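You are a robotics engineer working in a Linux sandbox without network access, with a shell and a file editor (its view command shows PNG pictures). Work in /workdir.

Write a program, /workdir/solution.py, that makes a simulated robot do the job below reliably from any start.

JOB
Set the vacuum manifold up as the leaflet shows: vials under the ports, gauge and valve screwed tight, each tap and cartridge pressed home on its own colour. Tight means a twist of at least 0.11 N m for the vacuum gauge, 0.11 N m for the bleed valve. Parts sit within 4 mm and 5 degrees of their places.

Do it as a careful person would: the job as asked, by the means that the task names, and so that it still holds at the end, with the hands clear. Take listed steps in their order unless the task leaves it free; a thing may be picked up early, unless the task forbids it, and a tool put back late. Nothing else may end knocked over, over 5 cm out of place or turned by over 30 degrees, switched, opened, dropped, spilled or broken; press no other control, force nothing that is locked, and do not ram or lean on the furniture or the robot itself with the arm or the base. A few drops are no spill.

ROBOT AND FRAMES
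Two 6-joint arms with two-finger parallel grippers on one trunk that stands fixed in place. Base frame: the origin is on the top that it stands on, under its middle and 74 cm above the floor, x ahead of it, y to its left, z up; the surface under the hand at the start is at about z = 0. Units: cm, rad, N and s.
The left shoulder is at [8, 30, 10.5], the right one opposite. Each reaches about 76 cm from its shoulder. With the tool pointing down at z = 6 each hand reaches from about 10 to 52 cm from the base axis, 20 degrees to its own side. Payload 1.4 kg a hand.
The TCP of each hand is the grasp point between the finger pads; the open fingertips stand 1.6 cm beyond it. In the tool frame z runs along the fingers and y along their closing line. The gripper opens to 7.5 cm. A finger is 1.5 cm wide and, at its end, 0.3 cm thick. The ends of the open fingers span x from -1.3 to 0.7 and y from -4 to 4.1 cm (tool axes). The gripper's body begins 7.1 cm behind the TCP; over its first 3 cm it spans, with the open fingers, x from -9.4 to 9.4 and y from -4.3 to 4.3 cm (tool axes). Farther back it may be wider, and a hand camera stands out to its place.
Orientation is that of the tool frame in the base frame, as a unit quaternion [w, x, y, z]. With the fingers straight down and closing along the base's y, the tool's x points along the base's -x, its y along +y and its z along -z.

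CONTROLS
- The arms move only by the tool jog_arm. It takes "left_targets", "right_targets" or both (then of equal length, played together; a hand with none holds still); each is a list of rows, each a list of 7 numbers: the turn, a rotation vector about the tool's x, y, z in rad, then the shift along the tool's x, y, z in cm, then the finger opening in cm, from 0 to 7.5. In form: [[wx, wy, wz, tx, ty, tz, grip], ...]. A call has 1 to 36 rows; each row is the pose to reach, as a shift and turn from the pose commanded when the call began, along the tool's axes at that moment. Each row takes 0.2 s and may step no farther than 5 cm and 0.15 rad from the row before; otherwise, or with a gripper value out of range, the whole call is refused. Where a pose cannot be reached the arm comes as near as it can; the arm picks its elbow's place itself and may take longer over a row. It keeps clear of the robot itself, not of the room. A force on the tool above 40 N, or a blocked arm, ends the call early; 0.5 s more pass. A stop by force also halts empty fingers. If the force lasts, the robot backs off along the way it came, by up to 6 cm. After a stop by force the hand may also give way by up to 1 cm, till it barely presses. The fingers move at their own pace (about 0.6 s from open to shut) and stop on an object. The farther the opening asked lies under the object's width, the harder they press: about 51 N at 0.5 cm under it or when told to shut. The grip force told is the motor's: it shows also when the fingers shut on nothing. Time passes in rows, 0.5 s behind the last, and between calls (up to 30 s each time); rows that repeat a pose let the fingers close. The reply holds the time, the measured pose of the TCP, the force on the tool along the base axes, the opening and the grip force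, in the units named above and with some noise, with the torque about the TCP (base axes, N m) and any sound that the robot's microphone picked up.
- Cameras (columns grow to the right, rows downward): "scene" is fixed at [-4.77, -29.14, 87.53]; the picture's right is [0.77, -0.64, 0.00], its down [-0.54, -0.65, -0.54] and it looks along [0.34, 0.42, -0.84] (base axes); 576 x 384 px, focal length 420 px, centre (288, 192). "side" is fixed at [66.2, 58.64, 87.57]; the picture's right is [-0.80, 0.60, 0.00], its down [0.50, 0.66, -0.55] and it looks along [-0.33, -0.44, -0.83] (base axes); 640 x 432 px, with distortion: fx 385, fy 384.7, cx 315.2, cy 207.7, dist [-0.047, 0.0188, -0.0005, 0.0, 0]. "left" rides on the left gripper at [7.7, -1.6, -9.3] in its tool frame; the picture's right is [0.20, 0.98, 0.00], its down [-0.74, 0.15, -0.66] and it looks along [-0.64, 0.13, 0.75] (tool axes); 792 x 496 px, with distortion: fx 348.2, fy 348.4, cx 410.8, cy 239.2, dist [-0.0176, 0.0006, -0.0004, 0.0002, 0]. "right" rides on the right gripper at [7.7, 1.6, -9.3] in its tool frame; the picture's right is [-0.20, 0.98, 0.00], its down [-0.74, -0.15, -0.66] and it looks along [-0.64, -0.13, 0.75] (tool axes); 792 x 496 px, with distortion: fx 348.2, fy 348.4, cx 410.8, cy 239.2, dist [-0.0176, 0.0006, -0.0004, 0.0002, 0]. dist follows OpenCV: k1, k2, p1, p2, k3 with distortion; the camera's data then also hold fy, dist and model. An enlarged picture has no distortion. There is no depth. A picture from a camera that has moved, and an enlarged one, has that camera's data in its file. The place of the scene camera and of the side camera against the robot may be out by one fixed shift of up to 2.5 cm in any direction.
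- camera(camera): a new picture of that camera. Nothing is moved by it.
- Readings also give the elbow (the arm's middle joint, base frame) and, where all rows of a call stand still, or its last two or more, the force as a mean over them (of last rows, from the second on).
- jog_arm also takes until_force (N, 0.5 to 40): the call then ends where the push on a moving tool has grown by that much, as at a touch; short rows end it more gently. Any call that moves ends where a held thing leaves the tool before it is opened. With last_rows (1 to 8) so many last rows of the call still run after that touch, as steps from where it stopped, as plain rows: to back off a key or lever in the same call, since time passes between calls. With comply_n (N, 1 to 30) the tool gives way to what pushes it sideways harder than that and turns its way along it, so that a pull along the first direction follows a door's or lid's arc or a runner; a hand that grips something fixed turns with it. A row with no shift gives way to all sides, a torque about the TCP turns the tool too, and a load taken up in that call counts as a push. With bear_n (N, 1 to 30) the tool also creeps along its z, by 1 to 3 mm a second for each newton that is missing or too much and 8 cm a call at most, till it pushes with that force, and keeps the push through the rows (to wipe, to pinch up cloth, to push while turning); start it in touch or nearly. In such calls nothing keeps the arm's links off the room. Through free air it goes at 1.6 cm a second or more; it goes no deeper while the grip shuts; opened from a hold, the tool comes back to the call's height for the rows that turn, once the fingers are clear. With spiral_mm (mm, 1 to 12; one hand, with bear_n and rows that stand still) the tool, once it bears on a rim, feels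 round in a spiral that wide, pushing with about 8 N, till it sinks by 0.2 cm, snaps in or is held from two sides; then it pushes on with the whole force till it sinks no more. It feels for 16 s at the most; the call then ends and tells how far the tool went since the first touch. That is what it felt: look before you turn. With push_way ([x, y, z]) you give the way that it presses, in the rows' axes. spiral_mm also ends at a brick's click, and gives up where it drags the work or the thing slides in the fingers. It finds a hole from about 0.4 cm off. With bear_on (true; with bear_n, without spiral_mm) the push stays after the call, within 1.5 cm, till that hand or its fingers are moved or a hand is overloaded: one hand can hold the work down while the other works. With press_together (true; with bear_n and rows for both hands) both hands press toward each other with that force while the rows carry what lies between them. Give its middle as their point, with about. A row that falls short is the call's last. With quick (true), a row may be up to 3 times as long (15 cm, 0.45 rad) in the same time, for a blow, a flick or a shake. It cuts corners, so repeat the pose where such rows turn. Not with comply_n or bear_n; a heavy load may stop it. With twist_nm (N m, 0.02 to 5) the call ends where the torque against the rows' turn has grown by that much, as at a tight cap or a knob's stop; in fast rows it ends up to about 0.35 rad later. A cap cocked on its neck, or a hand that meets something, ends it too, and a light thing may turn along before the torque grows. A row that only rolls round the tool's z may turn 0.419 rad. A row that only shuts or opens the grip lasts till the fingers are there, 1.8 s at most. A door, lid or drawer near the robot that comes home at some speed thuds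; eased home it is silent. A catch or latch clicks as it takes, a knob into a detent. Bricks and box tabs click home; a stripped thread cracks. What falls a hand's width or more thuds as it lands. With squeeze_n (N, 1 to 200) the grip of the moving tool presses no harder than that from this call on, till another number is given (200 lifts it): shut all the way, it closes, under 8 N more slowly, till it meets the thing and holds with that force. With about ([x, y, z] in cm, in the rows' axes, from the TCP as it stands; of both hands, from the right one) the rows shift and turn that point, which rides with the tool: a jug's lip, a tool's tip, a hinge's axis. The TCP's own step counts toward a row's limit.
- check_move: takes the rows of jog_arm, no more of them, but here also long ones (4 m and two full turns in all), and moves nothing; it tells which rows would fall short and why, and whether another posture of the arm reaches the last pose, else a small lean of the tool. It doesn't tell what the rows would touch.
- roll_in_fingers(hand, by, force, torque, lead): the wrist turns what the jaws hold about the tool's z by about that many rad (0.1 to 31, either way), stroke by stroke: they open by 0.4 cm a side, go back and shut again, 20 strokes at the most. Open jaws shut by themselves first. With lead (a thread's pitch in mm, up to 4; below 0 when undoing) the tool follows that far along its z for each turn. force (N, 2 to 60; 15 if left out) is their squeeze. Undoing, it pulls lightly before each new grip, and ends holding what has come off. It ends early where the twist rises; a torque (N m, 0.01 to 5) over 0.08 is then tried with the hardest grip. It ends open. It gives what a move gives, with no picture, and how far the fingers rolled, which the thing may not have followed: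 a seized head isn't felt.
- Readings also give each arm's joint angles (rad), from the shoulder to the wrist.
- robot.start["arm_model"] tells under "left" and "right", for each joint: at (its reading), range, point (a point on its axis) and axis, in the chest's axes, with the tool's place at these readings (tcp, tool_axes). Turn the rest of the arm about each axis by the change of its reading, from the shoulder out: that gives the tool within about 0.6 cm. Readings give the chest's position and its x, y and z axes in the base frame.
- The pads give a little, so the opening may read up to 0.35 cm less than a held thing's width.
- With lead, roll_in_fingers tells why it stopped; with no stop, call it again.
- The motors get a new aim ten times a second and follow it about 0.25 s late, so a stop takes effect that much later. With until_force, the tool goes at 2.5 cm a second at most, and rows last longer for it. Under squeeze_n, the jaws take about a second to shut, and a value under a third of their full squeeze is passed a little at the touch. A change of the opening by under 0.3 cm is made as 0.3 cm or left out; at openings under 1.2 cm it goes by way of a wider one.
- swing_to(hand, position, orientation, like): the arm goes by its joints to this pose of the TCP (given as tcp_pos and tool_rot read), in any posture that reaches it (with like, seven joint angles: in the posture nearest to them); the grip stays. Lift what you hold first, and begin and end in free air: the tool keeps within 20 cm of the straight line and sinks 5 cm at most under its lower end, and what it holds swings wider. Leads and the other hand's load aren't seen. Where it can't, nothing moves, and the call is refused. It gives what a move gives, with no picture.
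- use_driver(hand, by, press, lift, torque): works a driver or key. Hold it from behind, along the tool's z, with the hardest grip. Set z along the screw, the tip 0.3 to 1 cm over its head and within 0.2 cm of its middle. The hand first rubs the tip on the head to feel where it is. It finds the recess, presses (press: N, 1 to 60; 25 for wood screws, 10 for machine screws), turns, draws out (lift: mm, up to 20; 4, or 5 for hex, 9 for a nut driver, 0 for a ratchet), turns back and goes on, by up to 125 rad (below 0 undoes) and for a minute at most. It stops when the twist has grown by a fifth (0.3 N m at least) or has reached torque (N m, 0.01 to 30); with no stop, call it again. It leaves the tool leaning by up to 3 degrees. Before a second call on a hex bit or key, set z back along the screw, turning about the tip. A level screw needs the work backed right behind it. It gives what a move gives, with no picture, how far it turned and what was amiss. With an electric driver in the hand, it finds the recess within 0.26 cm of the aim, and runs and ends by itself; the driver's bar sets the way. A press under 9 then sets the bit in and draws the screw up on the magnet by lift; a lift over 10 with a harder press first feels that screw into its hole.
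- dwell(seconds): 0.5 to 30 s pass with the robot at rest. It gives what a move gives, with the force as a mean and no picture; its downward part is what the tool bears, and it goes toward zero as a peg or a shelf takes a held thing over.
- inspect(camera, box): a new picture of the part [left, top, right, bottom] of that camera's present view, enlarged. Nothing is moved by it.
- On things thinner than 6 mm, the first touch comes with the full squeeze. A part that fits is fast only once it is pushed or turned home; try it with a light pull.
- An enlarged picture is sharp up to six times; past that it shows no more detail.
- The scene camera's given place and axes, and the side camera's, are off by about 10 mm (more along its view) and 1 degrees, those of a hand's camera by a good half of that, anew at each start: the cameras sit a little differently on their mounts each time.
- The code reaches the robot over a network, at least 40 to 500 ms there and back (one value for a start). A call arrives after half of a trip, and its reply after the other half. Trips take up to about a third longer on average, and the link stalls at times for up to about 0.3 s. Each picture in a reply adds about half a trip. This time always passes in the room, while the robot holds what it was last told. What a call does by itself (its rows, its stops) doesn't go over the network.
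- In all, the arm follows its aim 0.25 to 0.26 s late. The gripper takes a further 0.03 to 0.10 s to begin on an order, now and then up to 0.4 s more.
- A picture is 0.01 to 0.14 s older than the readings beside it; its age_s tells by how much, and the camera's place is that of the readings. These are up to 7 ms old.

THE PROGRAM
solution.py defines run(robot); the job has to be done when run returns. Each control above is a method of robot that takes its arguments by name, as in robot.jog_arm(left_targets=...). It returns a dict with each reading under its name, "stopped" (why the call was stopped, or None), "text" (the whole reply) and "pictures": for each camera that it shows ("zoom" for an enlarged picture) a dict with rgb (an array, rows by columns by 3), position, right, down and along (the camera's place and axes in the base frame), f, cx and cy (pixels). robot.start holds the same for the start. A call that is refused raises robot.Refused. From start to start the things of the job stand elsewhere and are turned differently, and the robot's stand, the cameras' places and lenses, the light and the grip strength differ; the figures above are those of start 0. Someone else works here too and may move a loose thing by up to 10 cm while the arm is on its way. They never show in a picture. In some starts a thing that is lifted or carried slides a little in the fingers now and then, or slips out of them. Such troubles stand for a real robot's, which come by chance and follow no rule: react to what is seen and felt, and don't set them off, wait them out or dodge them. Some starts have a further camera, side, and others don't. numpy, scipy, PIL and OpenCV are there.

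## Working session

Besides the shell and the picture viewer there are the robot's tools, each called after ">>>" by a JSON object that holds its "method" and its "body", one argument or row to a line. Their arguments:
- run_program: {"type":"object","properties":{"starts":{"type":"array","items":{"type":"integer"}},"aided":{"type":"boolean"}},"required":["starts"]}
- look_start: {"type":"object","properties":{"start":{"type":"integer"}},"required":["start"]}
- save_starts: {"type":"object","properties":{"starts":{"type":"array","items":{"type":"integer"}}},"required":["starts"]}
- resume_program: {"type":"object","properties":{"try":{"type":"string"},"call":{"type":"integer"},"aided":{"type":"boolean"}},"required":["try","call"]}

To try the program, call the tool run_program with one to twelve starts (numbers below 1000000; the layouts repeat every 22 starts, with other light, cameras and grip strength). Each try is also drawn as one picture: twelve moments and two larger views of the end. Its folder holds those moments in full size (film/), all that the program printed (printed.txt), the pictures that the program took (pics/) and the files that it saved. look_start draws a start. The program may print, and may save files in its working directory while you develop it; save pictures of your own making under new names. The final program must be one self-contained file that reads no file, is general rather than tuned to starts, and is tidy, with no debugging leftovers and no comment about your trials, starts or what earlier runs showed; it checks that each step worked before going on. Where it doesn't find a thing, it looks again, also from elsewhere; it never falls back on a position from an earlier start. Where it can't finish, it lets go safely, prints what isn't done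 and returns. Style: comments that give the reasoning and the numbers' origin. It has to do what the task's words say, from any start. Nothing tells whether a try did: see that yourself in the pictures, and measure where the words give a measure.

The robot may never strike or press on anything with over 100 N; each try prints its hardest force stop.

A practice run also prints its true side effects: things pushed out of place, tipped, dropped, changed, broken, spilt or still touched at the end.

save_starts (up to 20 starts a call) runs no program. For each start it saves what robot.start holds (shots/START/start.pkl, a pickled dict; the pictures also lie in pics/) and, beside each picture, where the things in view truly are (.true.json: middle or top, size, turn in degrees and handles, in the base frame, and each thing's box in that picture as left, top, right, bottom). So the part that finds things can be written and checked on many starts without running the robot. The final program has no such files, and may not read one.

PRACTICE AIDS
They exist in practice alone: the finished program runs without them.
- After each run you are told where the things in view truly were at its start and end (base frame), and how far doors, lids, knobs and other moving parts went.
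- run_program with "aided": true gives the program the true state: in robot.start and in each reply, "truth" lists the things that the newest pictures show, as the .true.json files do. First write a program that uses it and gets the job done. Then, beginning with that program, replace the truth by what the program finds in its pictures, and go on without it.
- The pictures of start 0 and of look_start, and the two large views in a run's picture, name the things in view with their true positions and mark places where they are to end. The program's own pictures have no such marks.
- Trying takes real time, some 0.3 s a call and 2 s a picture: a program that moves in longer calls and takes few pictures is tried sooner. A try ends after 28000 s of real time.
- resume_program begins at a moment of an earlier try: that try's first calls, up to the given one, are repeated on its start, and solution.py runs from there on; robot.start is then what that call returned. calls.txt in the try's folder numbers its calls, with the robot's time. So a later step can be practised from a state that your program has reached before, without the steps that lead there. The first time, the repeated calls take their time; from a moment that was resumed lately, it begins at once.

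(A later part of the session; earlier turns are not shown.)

```bash
cd /workdir; cat src/m_job.py
```

```text
from l_fit import *  #dev
from harness import save, STATE, Tap  #dev
import traceback  #dev


# ======================================================================================
# Pressing home and screwing tight
# ======================================================================================

HOME = 0.08         # cm. A tap or a cartridge that has not snapped in rests 0.1 to 0.2 cm too high; the cameras tell 0.04.
TWIST = 0.18        # N m beyond the joints' friction: well over the 0.11 asked for, as that friction varies by 0.04
# The jaws slip at a twist of about 0.7 x squeeze x radius, and so cannot strip a thread.
SLIP, MOST_SLIP = 0.26, 0.45


class Fastener(Fitter):
    unheard = 0         # snaps that are missing although everything has been pressed again

    def unlatched(self):
        """How many of the taps and cartridges that count as set are not, going by the snaps and the pops."""
        return sum(t.kind in PRESSED for t in self.built) - self.sounds.snaps + len(self.sounds.pops) - self.unheard

    def has_snapped(self, part):
        """Its own snap was heard, and not that of the tap under it, taking again."""
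        return part.snaps > 0 and self.unlatched() < 0

    def press(self, arm):
        """Push the load till it snaps in. Tell whether it is in its hole; then it is let go, or it might lift the cover.

        It takes at 18 to 25 N, and only if the push is straight. The robot counts an arm that stays wound up so far
        as blocked, so the hard pushes are short. The last ones rock the part, in case it is not as upright as it looks."""
        part, is_in = arm.load, True
        foot, upright, lean = inv(part.grip)[:3, 3], self.aim_for(arm, arm.tool), np.zeros(3)
        pushes = [([8], 0)] + [([force, force, 8], 0) for force in (18, 23, 27, 31)] + [([29, 29, 8], 0.03)] * 4
        part.presses += 1

        def posture(lean):
            return arm.model.solve(shift(apply(arm.tool, foot)) @ pose(rot(lean) @ upright[:3, :3]) @ shift(-foot))[0]

        try:
            for k, (forces, rock) in enumerate(pushes):
                on_rim = k > 3 and self.from_seat(arm)[2] > 0.55
                if self.has_snapped(part) or on_rim or rock and part.snaps:
                    break
                self.check_load(arm)
                snaps = self.sounds.snaps
                with contextlib.suppress(Stopped):
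                    arm.push(forces, foot, posture(lean + rock * rot(k * PI / 2 * EZ) @ EX))
                    lean += 0.5 * np.clip(to_twist(upright @ inv(arm.tool))[:3], -0.03, 0.03) * (rock == 0)
                part.snaps += self.sounds.snaps - snaps
                part.cleared = len(self.sounds.pops) if k > 3 else part.cleared
                log("   press", forces[0], "of", round(arm.strength(arm.q, foot)), self.from_seat(arm), arm.force, "lean", np.degrees(to_twist(arm.tool @ inv(upright))[:3]).round(1), "open", arm.opening, "snaps", part.snaps)  #dev
            with contextlib.suppress(Stopped):
                arm.push([1.5], foot, posture(lean))
            log("   eased", self.from_seat(arm), arm.force)  #dev
            if not self.has_snapped(part):
                sight = self.measure(arm, part)
                is_in = sight.aside < 0.3 and sight.height < 0.5
                part.snaps *= is_in
        finally:
            if is_in:
                self.let_go(arm, upright @ inv(part.grip))
        return is_in

    def review(self):
        """If a push fit has come out, have one stack after the other pressed again, the nearest to the sound first."""
        bases, pops = [self.places[t].base for t in self.built if t is not self.tank], self.sounds.pops
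        suspects = [t for t in self.built if t.kind in PRESSED and t not in bases and t.cleared < len(pops)]
        if self.unlatched() > 0 and suspects:
            self.built.remove(min(suspects, key=lambda t: norm(t.pose[:2, 3] - pops[-1][:2])))
            log("SUSPECT", [t.name for t in suspects if t not in self.built])  #dev
        elif self.unlatched() > 0:
            self.unheard += self.unlatched()

    def arc(self, arm, tool, axis, angles, opening):
        """Postures in which the tool has turned by these angles round an upright axis, and which of them are free."""
        tools = shift(axis) @ turn(EZ, angles) @ shift(-axis) @ tool
        Q, reach = arm.model.solve(tools, 2)
        free = (reach > 0.07) & (arm.model.solve(shift(0, 0, 1) @ tools, 1)[1] > 0.04)
        if free.any():
            free[free] = self.world.room(arm, Q[free], opening, 0.5, [*self.fittings, *self.arms.values()])[0] > 0.3
        return Q, free & (np.abs(np.diff(Q, axis=0, prepend=Q[:1])).max(1) < 0.4)

    def start_thread(self, arm):
        """Turn the load as far as the grip that brought it lets it be turned, so that it stands safely."""
        foot = apply(arm.tool, inv(arm.load.grip)[:3, 3])
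        Q, free = self.arc(arm, shift(0, 0, -0.8) @ arm.tool, foot, -0.1 * np.arange(30), arm.opening)
        Q = Q[:np.argmin(np.r_[free, False])]
        try:
            if len(Q):
                arm.follow(Q, False)
            log("   turned", len(Q) * 0.1, self.from_seat(arm), arm.force)  #dev
            arm.push([1], PAD)
        finally:
            self.let_go(arm)

    def best_stroke(self, part):
        """How far the part can be turned clockwise in one go, and the arm and the grip at the start of that."""
        grips, angles, strokes = GRIPS[part.kind], -0.13 * np.arange(75), []
        M = shift(part.pose[:3, 3])
        for arm, k in itertools.product(self.arms.values(), np.flatnonzero((grips.slants < 1) & (grips.costs < 0.25))):
            free = self.arc(arm, M @ grips.poses[k], M[:3, 3], angles, grips.widths[k] + 1.8)[1]
            for first in np.flatnonzero(free & ~np.r_[False, free[:-1]]):
                count = np.argmin(np.r_[free[first:], False])
                spare = max(count - 24, 0) // 2
                angle, grip = 0.13 * (count - 2 * spare - 1), turn(EZ, angles[first + spare]) @ grips.poses[k]
                tried = sum(side == arm.side and norm(to_twist(inv(M @ grip) @ tool)[:3]) < 0.3 for side, tool in part.failed)
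                strokes.append((np.log(angle + 0.01) - 1.2 * grips.slants[k] - grips.costs[k] - tried, angle, arm, grip))
        if not strokes or max(s[1] for s in strokes) < 0.3:
            raise NoWay(f"there is no room to turn the {part.name}")
        return max(strokes, key=lambda s: s[0])[1:]

    def screw(self, part):
        """Turn a fitting that stands in its boss, stroke by stroke, till it has borne the twist in two grips running."""
        angle, arm, grip = self.best_stroke(part)
        log("   strokes", arm.side, round(angle, 2), np.degrees(angle_between(grip[:3, 2], -EZ)).round())  #dev
        radius = HOLDS[part.kind][0]
        part.width, opening = 2 * radius, 2 * radius + 1.8
        angles = np.linspace(0, -angle, int(angle / 0.12) + 3)
        tools = shift(part.pose[:3, 3]) @ turn(EZ, [0, -angle / 2, -angle]) @ grip
        part.failed.append((arm.side, tools[0]))
        self.reach(arm, shift(0, 0, 2.5) @ tools[0], opening)
        self.watch(arm, part, tools)
        frictions, slip, passed, borne = [0.07], SLIP, 0, 0
        try:
            for n in range(int(32 / angle) + 8):        # the thread takes 16 to 19 rad
                sight = self.measure(arm, part)
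                if not sight.marks:
                    raise Displaced("the manifold is not where it was seen")
                if not sight.found or sight.aside > 0.35 or sight.tilt > 0.2:
                    part.pose = None
                    raise Trouble(f"the {part.name} does not stand in its boss")
                if borne >= 2 and sight.height < 0.13:
                    return self.done(part)
                axis = np.r_[self.places[part].pose[:2, 3], part.pose[2, 3]]
                tool = shift(axis) @ grip
                if n:       # the way back, with open jaws, tells how much of the torque that is read is friction
                    arm.follow(self.arc(arm, tool, axis, angles[:passed][::-1], opening)[0])
                    frictions.append(abs(arm.torque[2]))
                else:
                    arm.move(tool, 0.45)
                arm.settle(tool, PAD, 0.15, 3)
                arm.set_grip(0, slip / (0.007 * radius))
                if not is_between_jaws(arm, part):
                    raise Trouble(f"the jaws have not shut on the {part.name}")
                # Aiming 0.6 cm too low presses the thread in with about 3 N.
                Q = self.arc(arm, shift(0, 0, -np.clip(2 * sight.height, 0, 0.6)) @ tool, axis, angles, opening)[0]
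                # Jaws that slip for long walk off the part, so near the end the twist is read every half radian.
                passed, twists = 0, []
                for piece in np.array_split(Q, int(angle / (0.55 if sight.height < 0.2 else 1.5)) + 1):
                    arm.follow(piece, False)
                    passed, twists = passed + len(piece), twists + [arm.torque[2] - np.median(frictions)]
                    if twists[-1] > TWIST:
                        break
                log("   stroke", n, "slip", round(slip, 2), "open", arm.opening, "twist", np.array(twists), "friction", round(frictions[-1], 2), "force", arm.force)  #dev
                arm.set_grip(opening)
                borne = borne + 1 if twists[-1] > TWIST else 0
                if not borne and sight.height < 0.06 and twists[-1] > 0.4 * TWIST:      # the jaws slip too early
                    slip = min(1.25 * slip, MOST_SLIP)
            raise Trouble(f"the {part.name} does not get tight")
        finally:
            arm.set_grip(opening)
            if part.pose is not None:
                self.draw_off(arm, part)

    def done(self, part):
        """Note that a part is in its place. What is fast stands exactly on its seat."""
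        log("SET", part.name)  #dev
        if part.kind in FASTENED:
            seat = self.places[part].pose
            part.pose = seat @ turn(EZ, yaw_of(inv(seat) @ part.pose))
        self.built.append(part)
        self.manifold_is_fresh = False


# ======================================================================================
# The job
# ======================================================================================

def clearance(grips, M):
    """For each grip on a thing at M, the height of the hand's lowest point, from the side where that is highest."""
    balls, heights = hand_balls("left", round(grips.widths.max() + 0.9, 1)), []
    for tools in M @ grips.turns[:, None] @ grips.poses:
        low = (tools[:, 2, :3] @ balls[:, :3].T + tools[:, 2, 3:] - balls[:, 3] - 0.3 * (balls[:, 3] > 1)).min(1)
        heights.append(np.where(np.abs(tools[:, 2, 1]) < 0.45, low, -9))
    return np.max(heights, 0)


def releases(thing, grips, rest):
    """For each grip, the pose at which to let a thing go so that it settles into the pose rest, and the cost of that.
    Where the hand would meet the bench first, a part that is to lie is tipped a little or sinks the last millimetres."""
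    lies = thing.kind in KINDS and abs(rest[2, 2]) < 0.9
    tips = np.array([0, 0.1, -0.1, 0.2, -0.2, 0.3, -0.3] if lies else [0])
    poses = np.array([shift(0, 0, -foot_height(thing, M)) @ M for M in turn(EY, tips) @ rest])
    rises = np.maximum(0.06 - np.array([clearance(grips, M) for M in poses]), 0)
    costs = np.where(rises < (1 if lies else 0.01), 3 * rises + 6 * np.abs(tips)[:, None], np.inf)
    k = costs.argmin(0)
    return shift(np.outer(rises[k, np.arange(len(k))], EZ)) @ poses[k], costs.min(0)


@functools.cache
def rests_of(thing):
    """Each way to rest on the bench, with the cost of leaving the thing so from each grip, and the grips that take it so."""
    grips = GRIPS[thing.kind]
    return [(rest, releases(thing, grips, rest)[1] + (n > 0), clearance(grips, rest) > 0)      # the first is the safest
            for n, rest in enumerate(KINDS[thing.kind].poses if thing.kind in KINDS else [np.eye(4)])]


TANK_SHIFT = 3.6        # cm. The tank may end up to 5 cm from where it stood, and the work nudges it by some millimetres.


class Job(Fastener):
    def __init__(self, robot):
        super().__init__(robot)
        self.tank_is_settled = False

    def weakness(self, arm, part, Q):
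        """What it costs if a part that is to be pressed home is held so that the arm cannot press hard."""
        if part.kind not in PRESSED:
            return 0
        return np.clip((36 - arm.strength(Q, PAD)) / 4, 0, 6) + 4 * arm.is_cramped(Q + 26 * arm.wind(Q, PAD))

    def putting(self, arm, part):
        place = self.places[part]
        mouth = apply(place.pose, EZ * place.depth)

        def drawbacks(tools, Q):
            # The hand's own camera has to look down on the place.
            steep = unit(apply(tools, arm.model.mount[:3, 3]) - mouth)[:, 2]
            return np.interp(steep, [0, 0.15, 0.45], [6 if part.kind in KINDS else 2.5, 2.5, 0]) + self.weakness(arm, part, Q)

        return Options(self.world, arm, part, place.pose, False, place.lift, extra=drawbacks)

    def put_costs(self, part):
        """For each arm, what it costs to set a part in with each grip. Any will do for one that has no place yet."""
        if self.places[part].base not in self.built:
            return {arm: GRIPS[part.kind].costs for arm in self.arms.values()}
        holder, part.holder = part.holder, None
        costs = {arm: self.putting(arm, part).cost + GRIPS[part.kind].costs for arm in self.arms.values()}
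        part.holder = holder
        return costs

    def prospects(self, part):
        """As put_costs, but with a grip that does not suit its place the part may be put down and taken anew, twice."""
        costs = self.put_costs(part)
        for _ in range(2):
            best = np.minimum(*costs.values())
            onward = np.min([np.minimum(leaving + best[takes].min(initial=20), 20) for _, leaving, takes in rests_of(part)], 0)
            costs = {arm: np.minimum(cost, onward + 4.5 + 3 * part.regrips + GRIPS[part.kind].costs) for arm, cost in costs.items()}
        return costs

    def plan(self, part, costs=None):
        """The cost, the arm to take the part with, and what each grip will cost later on."""
        costs = costs or self.prospects(part)
        return min(((self.best_grip(arm, part, later).cost, arm, later) for arm, later in costs.items()), key=lambda plan: plan[0])

    def plan_aside(self, part):
        """As plan, for a part that is only to be put elsewhere."""
        return self.plan(part, {arm: GRIPS[part.kind].costs for arm in self.arms.values()})

    @contextlib.contextmanager
    def as_if_set(self, parts):
        """For a look ahead: these parts are in their places meanwhile."""
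        before, built = [(part.pose, part.last_pose) for part in parts], self.built
        for part in parts:
            part.pose, self.built = self.places[part].pose, self.built + [part]
< truncated lines 267-312 >
...    choices += [(effort + 0.2 * grasp.cost, arm, grasp, way)] * bool(grasp.cost < 20 and effort < present - 1)
        log("EFFORT", round(present, 1), [(round(c[0], 1), c[1].side, c[3]) for c in choices])  #dev
        if not choices:
            return
        _, arm, grasp, way = min(choices, key=lambda choice: choice[0])
        before, tank.width = tank.pose, grasp.width
        self.reach(arm, shift(0, 0, 3) @ grasp.tool, 3.4)
        try:
            self.close_on(arm, tank, grasp.tool, HOLDS["tank"][3])
            start, aim = arm.tool, shift(EZ) @ grasp.tool
            arm.move(aim, 0.35, False)
            for _ in range(2):      # the second pull makes up for what the arm has given way
                aim = shift((way - (arm.tool - start)[:3, 3]) * [0.9, 0.9, 0]) @ aim
                arm.move(aim, 0.3, False)
                log("   drawn", (arm.tool - start)[:3, 3], arm.force, arm.opening)  #dev
            drawn = shift((arm.tool - start)[:3, 3] * [1, 1, 0])
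            arm.move(drawn @ grasp.tool, 0.3, False)
            before = drawn @ before
        finally:
            tank.pose = before
            arm.set_grip(3.4)
            self.draw_off(arm, tank)
        self.seek_manifold()

    def free_spots(self, arm, part, count):
        """Random level poses on the bench that have room for the part, the roomiest more often."""
        P = self.bench_points()
        tank = box(*(span(half + 3) for half in TANK_HALF), (0, TANK_TOP)).moved(self.tank.pose)
        solids = self.world.fixed + self.world.solids([part]) + [tank]
        room = np.min([s.gap(P) - 3 * (s.centre[2] + s.extent[2] > 5) for s in solids], 0)
        far = norm(P[:, :2] - [8, 30 * SIDES[arm.side]], axis=1)
        size = 12.5 if part.kind not in KINDS else 5.5 if part.kind in ("cartridge", "vial") else 3.5
        weight = (np.clip(room - size + 1, 0, 5) + 1e-6) * (far > 14) * (far < 55)
        return shift(RANDOM.choice(P, count, p=weight / weight.sum()) * [1, 1, 0]) @ turn(EZ, RANDOM.uniform(-PI, PI, count))

    def stage(self, arm):
        """Put the load down where one of the hands can take it in a better grip."""
        part, found = arm.load, []
        part.regrips += 1
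        later = self.prospects(part)
        for n, (rest, _, takes) in enumerate(rests_of(part)):
            (released,), (risk,) = releases(part, present_grip(part), rest)
            least, costs = min(cost[takes].min(initial=np.inf) for cost in later.values()), []
            if risk + (n > 0) + least + 2 >= min((f[0] for f in found), default=np.inf):
                continue
            for spot in self.free_spots(arm, part, 250):
                down = Options(self.world, arm, part, spot @ released, False, 3)
                if np.isfinite(down.cost[0]):
                    again = min((Options(self.world, each, part, spot @ rest, True, 4, takes & (cost < least + 4)).cost + cost).min()
                                for each, cost in later.items())
                    costs.append(down.cost[0] + min(again, least + 10) + 0.02 * norm(spot[:3, 3] - arm.tool[:3, 3]))
                    found.append((costs[-1] + risk + (n > 0), down.tool[0], spot @ rest))
                    if np.sum(np.array(costs) < least + 6) >= 8 or len(costs) >= 40:
                        break
        if not found:
            return self.put_back(arm)
        cost, tool, M = min(found, key=lambda f: f[0])
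        log("stage", part.name, len(found), "cost", round(cost, 1), middle_of(part, M), "slope", round(M[2, 2], 2))  #dev
        self.put_down(arm, tool, M)

    def fit_in(self, arm, tool):
        part = arm.load
        part.failed.append((arm.side, tool))
        part.misses += 1
        if part.kind in PRESSED:
            self.set_in(arm, tool, self.press)
            return self.accept(arm, part)
        (self.set_in if part.kind in KINDS else self.lower_plate)(arm, tool)
        if part.kind in BOSSES:
            return self.start_thread(arm)
        if part.kind == "vial":     # a push would wedge it beside the lower hole, which it finds by itself
            self.sink(arm, 1.3)
            arm.settle(shift(0, 0, 1.3) @ self.aim_for(arm, tool), inv(part.grip)[:3, 3], 0.1, 2, 0.15, False)
            arm.move(shift(0, 0, 0.25) @ self.aim_for(arm, tool), 0.35, False)
            log("   down", self.from_seat(arm), "force", arm.force)  #dev
        arm.push([0], PAD)
        self.let_go(arm, self.aim_for(arm, arm.tool) @ inv(part.grip))
        self.accept(arm, part)

    def accept(self, arm, part):
        """Look whether a part that was let go sits in its place."""
        place, sight = self.places[part], self.measure(arm, part)
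        if self.has_snapped(part):      # that tells more than the pictures
            return self.done(part)
        if not sight.found:
            self.watch(arm, part, [arm.tool])
            sight = self.measure(arm, part)
        if part.kind in PRESSED:        # without a snap, it takes three hard presses to be sure
            sits = sight.height < 0.3 if part.snaps else part.presses >= 3 and sight.height < HOME
        else:       # a vial's height is hard to see; one that has caught on the rack's middle plate stands 0.8 cm too high
            sits = sight.height < (0.55 if part.kind == "vial" else 0.45)
        if not sight.found and part.kind != "vial":
            part.pose = None
        aside, tilt = (0.4, 0.12) if part.kind in KINDS else (0.9, 0.04)        # a plate is compared with the faint glass
        if part.pose is None or not sits or sight.aside > aside or sight.tilt > tilt:
            raise Trouble(f"the {part.name} does not sit in its place")
        if part.kind not in KINDS:
            self.move_manifold(flat(*part.pose[:2, 3], yaw_of(part.pose)) @ inv(flat(*place.pose[:2, 3], yaw_of(place.pose))))
        self.done(part)

    def has_entered(self, part):
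        """Whether a part that is to be fastened stands in its hole. It may be fast, so it must not be lifted."""
        if part.pose is None or part.kind not in FASTENED:
            return False
        sight = Sight(inv(self.places[part].pose) @ part.pose)
        return self.has_snapped(part) or sight.aside < 0.35 and sight.height < self.places[part].depth + 0.15 and sight.tilt < 0.2

    def fasten(self, part):
        if part.kind in BOSSES:
            return self.screw(part)
        if self.has_snapped(part):
            return self.done(part)
        costs = {arm: np.minimum(cost, 12) for arm, cost in self.put_costs(part).items()}
        arm = min(costs, key=lambda arm: self.best_grip(arm, part, costs[arm], 1).cost)
        self.grasp(arm, part, costs[arm], 1)
        self.watch(arm, part, [arm.tool])
        self.measure(arm, part)
        if self.press(arm):
            self.accept(arm, part)

    def examine(self, part):
        """Look closely at a part that was found near its place, to tell whether it stands in it."""
        if part.kind in FASTENED and self.places[part].base in self.built \
                and norm(part.pose[:3, 3] - self.places[part].pose[:3, 3]) < 1.5:
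            for arm in self.arms.values():
                self.watch(arm, part, [arm.tool])
            for _ in range(2):
                self.measure(self.nearest(part.pose[:3, 3]), part)

    def seek(self, part):
        """Look for a part round where it was last, on the manifold too, and then on the whole bench."""
        bench = self.bench_points()
        lid = apply(self.tank.pose, lattice([-10, -5, 0], [10, 5, 0], 2.5).reshape(-1, 3))
        lid[:, 2] = TANK_TOP + 2 if self.cover in self.built else TANK_FLOOR + RACK_TOP + 0.8
        everywhere = np.vstack([bench, lid])
        areas = [] if part.last_pose is None else [everywhere[norm(everywhere[:, :2] - part.last_pose[:2, 3], axis=1) < 14]]
        for P in areas + [bench]:
            self.pictures = []
            if P is bench:
                for side in SIDES:
                    self.look_over(P, side, 5)
            else:
                self.look_at(P, 3 if part.kind in KINDS else 4, distance=(24, 45) if part.kind in KINDS else (32, 48))
            self.search([part], P, 3 if part.kind in KINDS else 2)
            if part.pose is not None:
                return self.examine(part)
        raise Trouble(f"the {part.name} was not found")

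    def seek_manifold(self):
        """The plate that was last set in shows better than the glass."""
        for arm in self.arms.values():
            if arm.load in (self.rack, self.cover):     # it would hide the view
                self.put_back(arm)
        top = next(t for t in (self.cover, self.rack, self.tank) if t in self.built)
        before, self.pictures = top.pose, []
        P = before[:3, 3] + lattice([-12, -12, 4], [12, 12, 4], 3).reshape(-1, 3)
        self.look_at(P, 4, distance=(32, 48), elevation=(40, 90), but=self.built)
        try:
            self.search([top], P, 2, 0 if top is self.tank else before[2, 3])
        finally:
            now, top.pose = top.pose, before
        if now is None:
            raise Trouble("the manifold was not found")
        # Its ends look alike, but nobody has turned it round.
        self.move_manifold(now @ turn(EZ, PI * (np.cos(yaw_of(now) - yaw_of(before)) < 0)) @ inv(before))
        self.manifold_is_fresh = True

    def loose(self):
        return [t for t in (self.rack, self.cover, *self.parts) if t not in self.built and t.pose is not None]

    def hemmed_in(self):
        """A part that lies so near the tank that the cover would keep the hands from it."""
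        near = [t for t in self.loose() if t.kind in KINDS and min(s.gap(middle_of(t)) for s in self.tank.solids) < 10]
        with self.as_if_set([self.cover]):
            costs = [self.plan_aside(t)[0] for t in near]
        return [t for t, cost in zip(near, costs) if cost > 5 and self.plan_aside(t)[0] < cost - 1.5]

    def advance(self, parts):
        """Do the next thing toward setting these parts in."""
        for arm in self.arms.values():
            if arm.load is not None:
                options = self.putting(arm, arm.load) if arm.load in parts and arm.load.misses < 2 else None
                return self.fit_in(arm, options.tool[0]) if options and np.isfinite(options.cost[0]) else self.stage(arm)
        if not self.tank_is_settled:
            self.tank_is_settled = True
            return self.make_reachable()
        for part in filter(self.has_entered, parts):
            return self.fasten(part)
        for part in self.hemmed_in() if self.cover in parts else ():
            log("HEMMED", part.name)  #dev
            return self.take(self.plan_aside(part)[1], part, GRIPS[part.kind].costs)
        parts, plans = self.most_pressing(parts), []
        for part in parts:
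            if part.pose is not None and not any(plan[0] < 5 for plan in plans):
                plans.append((*self.plan(part), part))
        if all(np.isinf(plan[0]) for plan in plans):
            for part in parts:
                if part.pose is None:
                    return self.seek(part)
            # What is left lies too close to other things: clear the nearest of these away.
            middle = middle_of(parts[0])
            near = sorted((min(s.gap(middle) for s in t.solids), n, t) for n, t in enumerate(self.loose()) if t is not parts[0])
            plans = [(cost + gap, arm, later, t) for gap, _, t in near[:3] if gap < 9 for cost, arm, later in [self.plan_aside(t)]]
        cost, arm, later, part = min(plans, key=lambda plan: plan[0], default=(np.inf,) * 4)
        if np.isinf(cost):
            name, parts[0].pose = parts[0].name, None       # a new look may show that it lies otherwise
            raise NoWay(f"no grip on the {name}")
        log("PLAN", part.name, round(cost, 1))  #dev
        self.take(arm, part, later)

    def recover(self, trouble):
        for arm in self.arms.values():
            if arm.adrift:
                arm.set_grip(arm.grip)      # for a reading of the jaws at rest
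                arm.anchor()
            part = arm.load
            if part is not None and not is_between_jaws(arm, part):
                part.pose = arm.tool @ inv(part.grip)
                part.holder = arm.load = part.pose = None
                arm.set_grip(min(part.width + 1.5, 7.5))
        if isinstance(trouble, Displaced):
            self.seek_manifold()
        elif isinstance(trouble, (Stopped, NoWay)):        # most often the other arm was too near
            for arm in sorted(self.arms.values(), key=lambda arm: -arm.tool[2, 3]):
                if arm.load is None:
                    self.park(arm)

    def steps(self):
        """In the leaflet's order."""
        if STATE.get("short"):  #dev
            return [self.rack], [self.cover], self.taps[:3], self.cartridges[:3]  #dev
        return [self.rack], self.vials, [self.cover], self.fittings, self.taps, self.cartridges

    def left(self):
        """What is still to be set in, step by step."""
        return [parts for step in self.steps() if (parts := [part for part in step if part not in self.built])]

    def work(self):
        """Go on till all is done, or till 24 moves running have set nothing more in. A part needs two or three."""
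        trouble, most, idle = None, 0, 0
        while self.left() and idle < 24:
            if STATE["clock"] > STATE["until"]:  #dev
                break  #dev
            try:
                save(self, f"s{STATE['calls']}")  #dev
                self.recover(trouble)
                trouble = None
                self.advance(self.left()[0])
            except (Trouble, ValueError, IndexError) as error:      # the latter two from a fit that has broken down
                log("TROUBLE", error if isinstance(error, Trouble) else traceback.format_exc())  #dev
                trouble = error
            self.review()
            most, idle = max(most, len(self.built)), 0 if len(self.built) > most else idle + 1

    def withdraw(self):
        """Put down what is still held, and take both hands clear of the work."""
        for arm in 2 * sorted(self.arms.values(), key=lambda arm: arm.load is not None):
            try:
                self.recover(None)
                if arm.load is not None:
                    self.stage(arm)
                self.park(arm)
            except Trouble as trouble:
                print("While leaving:", trouble)


def run(robot):
    robot = Tap(robot)  #dev
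    job = Job(robot)
    try:
        job.look_round()
        log("missing", [t.name for t in job.world.things.values() if t.pose is None])  #dev
        save(job, "survey")  #dev
        job.work()
    except Trouble as trouble:
        print("Giving up:", trouble)
    except Exception:  #dev
        log(traceback.format_exc())  #dev
    finally:
        job.withdraw()
    left = [part.name for parts in job.left() for part in parts]
    print("Not done: " + ", ".join(left) if left else "The manifold is set up.")
    log("END", left)  #dev
```

```bash
cd /workdir; sed -n 264,315p src/m_job.py; cat src/g_plan.py
```

```text
        before, built = [(part.pose, part.last_pose) for part in parts], self.built
        for part in parts:
            part.pose, self.built = self.places[part].pose, self.built + [part]
        try:
            yield
        finally:
            self.built = built
            for part, poses in zip(parts, before):
                part.pose, part.last_pose = poses

    def effort(self, part):
        """What it would cost to set a part in that lay in the open: 1 to 5 where its place is in good reach."""
        return min(cost[rests_of(part)[0][2]].min() for cost in self.prospects(part).values())

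    def most_pressing(self, parts):
        """These parts, or the one of them that has to go first because the others would bar the way to its place."""
        if parts[0].kind not in PRESSED:
            return parts
        with self.as_if_set(parts):
            crowded = {part: self.effort(part) for part in parts}
        hard = {part: self.effort(part) for part in parts if crowded[part] > 4.5}
        barred = [part for part in hard if crowded[part] > hard[part] + 1.5]
        return [max(barred, key=hard.get)] if barred else parts

    def worst_effort(self, move):
        """That of the parts at the manifold's ends, were the tank moved so."""
        before, worst = self.tank.pose, 0
        self.tank.pose = move @ before
        with contextlib.ExitStack() as ahead:
            ahead.enter_context(self.as_if_set([self.rack, self.cover]))
            for step in (self.fittings, self.taps, self.cartridges):
                worst = max(worst, self.effort(step[0]), self.effort(step[-1]))
                ahead.enter_context(self.as_if_set(step))
        self.tank.pose = before
        return worst

    def make_reachable(self):
        """A port next to one arm's foot is too near for that arm and too far for the other. Then the empty tank is drawn
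        a little way off by a wall, which is lifted by a hair so that the tank cannot tip."""
        tank, choices = self.tank, []
        present, walls = self.worst_effort(np.eye(4)), unit(GRIPS["tank"].poses[:, :3, 3] * [1, 1, 0])
        for outward in (EX, EY, -EX, -EY) if present > 6 else ():
            way = TANK_SHIFT * tank.pose[:3, :3] @ outward
            swept = apply(shift(np.outer([0.5, 1], way)) @ tank.pose, tank.balls[:, :3])
            if room_between(self.world.fixed + self.world.solids([tank]), swept, tank.balls[:, 3], 1).min() > 0.7:
                costs, effort = np.where(walls @ outward > 0.9, GRIPS["tank"].costs, np.inf), self.worst_effort(shift(way))
                for arm in self.arms.values():
                    grasp = self.best_grip(arm, tank, costs, 2, lambda tools, Q: 99 * (inverse(arm.side, shift(way) @ tools)[1] < 0.07))
                    choices += [(effort + 0.2 * grasp.cost, arm, grasp, way)] * bool(grasp.cost < 20 and effort < present - 1)
        log("EFFORT", round(present, 1), [(round(c[0], 1), c[1].side, c[3]) for c in choices])  #dev
        if not choices:
            return
from f_arm import *  #dev


# ======================================================================================
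# Ways through the air
# ======================================================================================

AIR, HEADROOM = 1.5, 9.5        # gap kept on the way; height kept, so that a vial that was moved is still cleared
RANDOM = np.random.default_rng(0)


def carried(arm):
    if arm.load is None:
        return None
    return np.c_[apply(inv(arm.load.grip), arm.load.balls[:, :3]), arm.load.balls[:, 3]]


def distances(side, Q):
    """Way (cm) of the hand's outer points from each posture to the next."""
    P = apply(forward(side, Q), [[0, 0, 4], [10, 0, -11], [-9, 0, -8]])
    return norm(np.diff(P, axis=0), axis=2).max(1)


def between(side, a, b, step=1.5):
    rough = a + np.outer(np.linspace(0, 1, 9), b - a)
    return a + np.outer(np.linspace(0, 1, int(8 * distances(side, rough).max() / step) + 2), b - a)


def freedom(world, arm, Q, opening):
    gap, low = world.room(arm, Q, opening, AIR, load=carried(arm))
    return np.stack([gap, np.minimum(low, HEADROOM)], 1)


def route(world, arm, start, goal, opening):
    """Postures from start to goal that keep clear. Near its ends a way may be as tight as these are.
    Where the straight way is blocked, two random trees grow from the ends till they meet."""
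    ends = freedom(world, arm, np.array([start, goal]), opening)
    at_ends = forward(arm.side, np.array([start, goal]))[:, :3, 3]
    size = np.array([1.5, 1.5, 1.2, 0.8, 0.8, 0.6])         # how much each joint moves the hand

    def advance(a, b, margin):
        """The way from a to b, and how many of its postures are clear."""
        Q = between(arm.side, a, b)
        tools = forward(arm.side, Q)
        away = norm(tools[:, None, :3, 3] - at_ends, axis=2)
        need = (ends - [0.05, 0.3] + np.maximum(away - 2, 0)[..., None] * [0.08, 0.25] * margin).min(1)
        clear = (freedom(world, arm, Q, opening) >= np.minimum(need, margin * np.array([AIR, HEADROOM])) - 0.01).all(1)
        again, reach = inverse(arm.side, tools)     # the robot is told poses, so each must give its posture back
        clear &= (np.abs(again - Q).max(1) < 0.01) & (reach > -0.03)
        return Q, np.argmin(np.r_[True, clear[1:], False])

    def linked(a, b, margin):
        Q, count = advance(a, b, margin)
        return count == len(Q)

    if linked(start, goal, 1):
        return between(arm.side, start, goal)
    trees = [[[start]], [[goal]]]       # each node is kept as the whole way to it
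    for n in range(500):
        margin = 1 if n < 120 else 0.5
        near, far = trees[n % 2], trees[1 - n % 2]
        # Most free ways have the arm raised.
        aim = start + RANDOM.uniform() * (goal - start) + RANDOM.normal([0, -0.4, -0.1, -0.1, 0, 0], 0.25 + n / 600)
        way = min(near, key=lambda way: norm((way[-1] - aim) * size)) if n % 3 else near[RANDOM.integers(len(near))]
        Q, count = advance(way[-1], np.clip(aim, Q_LOW + 0.05, Q_HIGH - 0.05), margin)
        if count < 3:
            continue
        near.append(way + [Q[min(count, 14) - 1]])
        back = min(far, key=lambda way: norm((way[-1] - near[-1][-1]) * size))
        if linked(near[-1][-1], back[-1], margin):
            stops = (near[-1] + back[::-1])[::1 - 2 * (n % 2)]
            way = [0]
            while way[-1] < len(stops) - 1:         # skip the stops that are not needed
                way.append(next((k for k in range(len(stops) - 1, way[-1] + 1, -1)
                                 if linked(stops[way[-1]], stops[k], margin)), way[-1] + 1))
            return np.vstack([between(arm.side, stops[i], stops[j]) for i, j in zip(way, way[1:])])
    raise NoWay(f"no free way for the {arm.side} arm")


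def column(world, arm, M, opening, way=EZ):
    """Postures from the tool pose M straight up (or along way), till the hand is in free air or can go no farther."""
    Q, reach = arm.model.solve(shift(np.outer(np.arange(0, 16, 0.7), way)) @ M)
    gap, low = freedom(world, arm, Q, opening).T
    worse = (reach < min(0.03, reach[0] - 0.001)) | (gap < min(gap[0] - 0.15, 0.3))
    done = (gap >= AIR) & (low >= HEADROOM)
    return Q[:min(np.argmax(np.r_[worse, True]), np.argmax(np.r_[done, True]) + 1)]


def paced(side, Q, speed):
    """The rows (0.2 s each) that run through Q at speed cm a row, with a soft start and end."""
    way = np.r_[0, np.cumsum(np.maximum(distances(side, Q), 22 * np.abs(np.diff(Q, axis=0)).max(1)))]
    marks = [0.0]
    while marks[-1] < way[-1]:
        marks.append(marks[-1] + min(speed, 0.7 + 0.6 * marks[-1], 0.5 + 0.35 * (way[-1] - marks[-1])))
    return np.stack([np.interp(marks[1:] or [0], way, q) for q in Q.T], 1)


def travel(world, arm, M, opening=None, way=EZ):
    """Rise, cross over and come down (against way) to the tool pose M. An empty hand sets its opening aloft."""
    opening = opening if arm.load is None else None
    widest = max(arm.opening, opening or 0)
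    up, down = column(world, arm, arm.tool, arm.opening), column(world, arm, M, opening or arm.opening, way)[::-1]
    across = route(world, arm, up[-1], down[0], widest)
    if opening is not None and abs(opening - arm.grip) > 0.25:
        if len(up) > 1:
            arm.follow(paced(arm.side, up, 3))
        up, arm.grip = up[-1:], float(opening)
    arm.follow(paced(arm.side, np.vstack([up, across, down]), 3.6))


def glide(world, arm, M, speed=2.0):
    """Go straight to a tool pose near by if that way is no tighter than its ends, else travel there."""
    Q = arm.line(M, 0.7)
    gap, low = freedom(world, arm, np.vstack([arm.q, Q]), arm.grip).T
    if gap.min() < min(gap[0], gap[-1], 0.6) - 0.1 or low.min() < min(low[0], low[-1]) - 0.3 or len(Q) > 30 \
            or np.abs(np.diff(np.vstack([arm.q, Q]), axis=0)).max() > 0.25:
        return travel(world, arm, M)
    arm.follow(paced(arm.side, np.vstack([arm.q, Q]), speed))


# ======================================================================================
# Grips. A grip is the tool's pose in the thing's frame. Round parts take it from any side.
# ======================================================================================

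# For each kind: the radius where it is held, heights for grips from the side and from the top, the squeeze (N).
# The deeper grips from the top are there because an upright hand reaches only 15 to 17 cm high.
HOLDS = {"tap": (0.56, [2.8, 3.05, 3.25], [2.9, 1.9], 45), "cartridge": (0.8, [2.8, 3.8, 4.8, 5.8], [], 45),
         "vial": (0.8, [4.0, 5.5, 6.8], [6.7, 5.9], 18), "valve": (1.32, [2.35], [2.1, 1.0], 45),
         "gauge": (2.085, [2.4], [2.1, 1.0], 45), "rack": (None, [], [7.2, 5.9], 50), "cover": (None, [], [4.5], 50),
         "tank": (None, [], [TANK_TOP - 0.9], 50)}
# Where else a part can be taken to get it out of a corner: waists (radius, height), and its length.
MAKESHIFTS = {"tap": ([(0.18, 0.05)], 3.58), "cartridge": ([(0.2, 0.05), (0.8, 1.7), (0.8, 6.4)], None),
              "vial": ([(0.8, 1.2), (0.8, 2.5)], None), "valve": ([(0.75, 0.75)], 3.17), "gauge": ([(0.75, 0.75)], 3.3)}
PAD_END = np.array([[0.74, 1.15], [0.6, TIP], [-0.3, TIP], [-0.54, 1.07], [-1.35, 0.1]])      # x, z


def leaning_grip(slant, flip, height, pad):
    """The tool leans by slant from the part's axis toward its x. pad: the pads' point (x, z) on that axis."""
    sin, cos = np.sin(slant), np.cos(slant)
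    return frame([-sin, 0, -cos], flip * np.array([-cos, 0, sin]), [0, 0, height]) @ shift(-pad[0], 0, -pad[1])


class Grips:
    """Some grips, each with its pose, the width between the jaws, its cost and how far it leans from the axis."""

    def __init__(self, rows, is_round):
        self.poses, self.widths, self.costs, self.slants = (np.array(v) for v in zip(*rows))
        self.turns = turn(EZ, np.arange(24 if is_round else 1) * PI / 12)


def side_grip(slant, flip, height, past):
    """A grip from the side in which the fingers reach past the part's axis by just so much."""
    inward, pad = np.array([flip * np.cos(slant), np.sin(slant)]), np.array([0.1, 0.9])
    return leaning_grip(slant, flip, height, pad + ((PAD_END @ inward).max() - past - pad @ inward) * inward)


def grips_for(kind):
    radius, sides, tops, _ = HOLDS[kind]
    rows = []
    for flip in (1, -1):
        if kind == "tank":      # by the middle of a wall
            rows += [(turn(EZ, k * PI / 2) @ shift(0, TANK_HALF[1 - k % 2] - TANK_WALL / 2, 0) @ leaning_grip(slant, flip, tops[0], (0, 0.3)),
                      TANK_WALL, slant, slant) for k in range(4) for slant in np.radians([0, 15, 30])]
            continue
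        if radius is None:
            half, y = (2.02, 1.28) if kind == "rack" else (2.48, 1.8)
            rows += [(flat(0, y, k * PI / 2) @ leaning_grip(slant, flip, h, (0, 0.3)),
                      2 * half + 0.25 if k % 2 else 1.1, slant + 1.5 * (k % 2), slant)
                     for k in range(4) for slant in np.radians([0, 10, 20, 30, 40]) for h in tops]
            # Flat grips, high on the handle, reach a plate that someone has pushed far off.
            rows += [(flat(0, y, k * PI / 2) @ leaning_grip(slant, flip, tops[0] + 0.6, (0, 0.6)),
                      2 * half + 0.25 if k % 2 else 1.1, 3 + slant, slant) for k in range(4) for slant in np.radians([48, 56, 64, 72])]
            continue
        for slant in np.radians([0, 10, 20, 30]):
            # A deep grip that leans meets the axis farther up the pads, at the part's top.
            rows += [(leaning_grip(slant, flip, tops[0], (0.1 - 0.35 * depth, 0.65 - depth)), 2 * radius, 0.2 * depth, slant)
                     for depth in tops[0] - np.array(tops)] if tops else []
        deepest = min(radius - 0.17, 1.0)       # the bench under a lying part stops the fingers
        for slant in np.radians([42, 48, 55, 61, 68, 78, 90, 105, 120, 135]):
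            end_on = kind == "tap" and slant < 1        # the hand's camera then looks along it, and tells little
            rows += [(side_grip(slant, flip, h, past), 2 * radius, 0.5 / past - 0.3 + 0.6 * end_on, slant)
                     for past in (deepest, deepest - 0.15 * (1 + (radius > 1))) for h in sides]
        waists, length = MAKESHIFTS[kind]
        rows += [(side_grip(slant, flip, h, past), 2 * r, 1.2 + 0.5 / past, slant)
                 for r, h in waists for slant in np.radians([60, 75, 90, 105, 120]) for past in (deepest, 0.3)]
        if length:      # from end to end
            rows += [(shift(0, 0, length / 2) @ turn(EX, PI / 2) @ side_grip(PI / 2, flip, 0, deepest), length, 2, PI / 2)]
        if kind in BOSSES:      # for one that stands on its head
            rows += [(leaning_grip(slant, flip, 2.2, (0.1, 0.75)), 2 * radius, 2, slant) for slant in np.radians([128, 135, 142])]
    return Grips(rows, radius is not None)


GRIPS = {kind: grips_for(kind) for kind in HOLDS}


def present_grip(thing):
    """The grip that a thing is held in, turned about its axis so that it compares with those of GRIPS."""
    M, is_round = thing.grip, HOLDS[thing.kind][0] is not None
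    M = turn(EZ, np.arctan2(M[0, 1], M[1, 1]) * is_round) @ M
    return Grips([(M, thing.width, 0, angle_between(M[:3, 2], -EZ))], is_round)


class Options:
    """For each grip of a thing at M: the cost of its best side, the tool's pose and the opening for it, and the grip.

    The arm must reach there and lift higher. A hand that takes the thing has the thing in its way too.
    askew: let the open hand stand turned and shifted against a light part, which the jaws square up as they shut.
    """

    def __init__(self, world, arm, thing, M, taking, lift, wanted=True, extra=None, askew=False):
        held = thing.holder is arm and not taking
        grips = present_grip(thing) if held else GRIPS[thing.kind]
        count = len(grips.poses)
        self.cost, self.opening = np.full(count, np.inf), np.zeros(count)
        self.tool, self.grip = np.zeros((2, count, 4, 4))
        style, side = (k.ravel() for k in np.meshgrid(np.flatnonzero(np.ones(count) * wanted), np.arange(len(grips.turns))))
        level = np.arctan2(M[2, 1], M[2, 0]) if len(grips.turns) > 1 else 0     # a lying part's side that is up
        local = turn(EZ, level) @ grips.turns[side] @ grips.poses[style]
        tools = M @ local
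        lean = np.abs(tools[:, 2, 1])       # of the closing line: jaws that lean press a lying part aside
        keep = np.flatnonzero((tools[:, 2, 2] < (-0.6 if askew else 0.05)) & (lean < 0.45))
        draw = np.random.default_rng(0)     # the same tries each time, so that what was planned is found again
        keep = draw.choice(keep, 2500) if askew and len(keep) else keep
        style, local, tools, cost = style[keep], local[keep], tools[keep], 4 * lean[keep]
        if askew:
            yaw, aside, roll = draw.uniform(-0.55, 0.55, (3, len(keep)))
            about, roll = shift(tools[:, :3, 3]), 0.5 * roll * np.abs(local[:, 2, 1])       # a roll is for grips on the ends
            tools = shift(aside[:, None] * tools[:, :3, 1] * [1, 1, 0]) @ about @ turn(EZ, yaw) @ inv(about) @ tools @ turn(EX, roll)
            cost += 1 + 3 * np.abs(yaw) + 2 * np.abs(aside) + 4 * np.abs(roll)
        keep = inverse(arm.side, tools)[1] > -0.1
        style, local, tools, cost = style[keep], local[keep], tools[keep], cost[keep]
        if not len(style):
            return
        Q, reach = arm.model.solve(tools, 2)
        reach = np.minimum(reach, arm.model.solve(shift(0, 0, lift) @ tools, 1)[1] + 0.03)
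        # A grip that is only planned had better leave some margin, as the real one will be a little off it.
        cost += np.where(reach > 0.03, 0.12 / np.clip(reach, 0.04, 0.4) + 5 * (reach < 0.07) * (not held), np.inf)
        cost += 0 if extra is None else extra(tools, Q)
        for hand, tried in thing.failed:        # what has gone wrong once is not tried in just the same way
            cost += 2 * (hand == arm.side) * (norm(to_twist(inv(tried) @ tools) * [8, 8, 8, 1, 1, 1], axis=1) < 2.5)
        width, gap, opening = grips.widths[style], np.full(len(style), -1.0), np.zeros(len(style))
        own = thing.shape.placed(M) if taking else []
        for w in np.unique(width):
            k = np.flatnonzero(np.isfinite(cost) & (width == w))
            balls = hand_balls(arm.side, round(w, 1))
            k = k[(apply(tools[k], balls[:, :3])[..., 2] - balls[:, 3]).min(1) > 0.05]
            if taking and len(k):       # the shut jaws must bear on nothing but the part's waist
                k = k[room_between(thing.shape.solids, apply(local[k], balls[:, :3]), balls[:, 3], 0.1) > -0.1]
            for spare in (0.25, 0.4, 0.6, 0.9, 1.4)[:4 + askew] if taking else (0.45,):
                if not len(k):
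                    break
                outer, low = world.room(arm, Q[k], w + 2 * spare, 0.8, [thing, *world.arms.values()])
                balls = hand_balls(arm.side, round(w + 2 * spare, 1))
                inner = room_between(own, apply(tools[k], balls[:, :3]), balls[:, 3], 0.8)
                now = np.minimum(inner, outer)
                better = (now > gap[k]) & (low > 0.06)
                gap[k[better]], opening[k[better]] = now[better], w + 2 * spare
                k = k[(outer > inner) & (low > 0.06)]       # these may gain by a wider opening
        # If nothing else is left, a finger may graze something: the arm is soft, and a light part gives way.
        cost += np.where(gap > (-0.05 if held else -0.12 if askew else 0.06),
                         0.4 / (np.maximum(gap, 0) + 0.04) - 60 * np.minimum(gap, 0), np.inf)
        for k in np.argsort(-cost):
            n = style[k]
            self.cost[n], self.tool[n], self.opening[n], self.grip[n] = cost[k], tools[k], opening[k], local[k]
```

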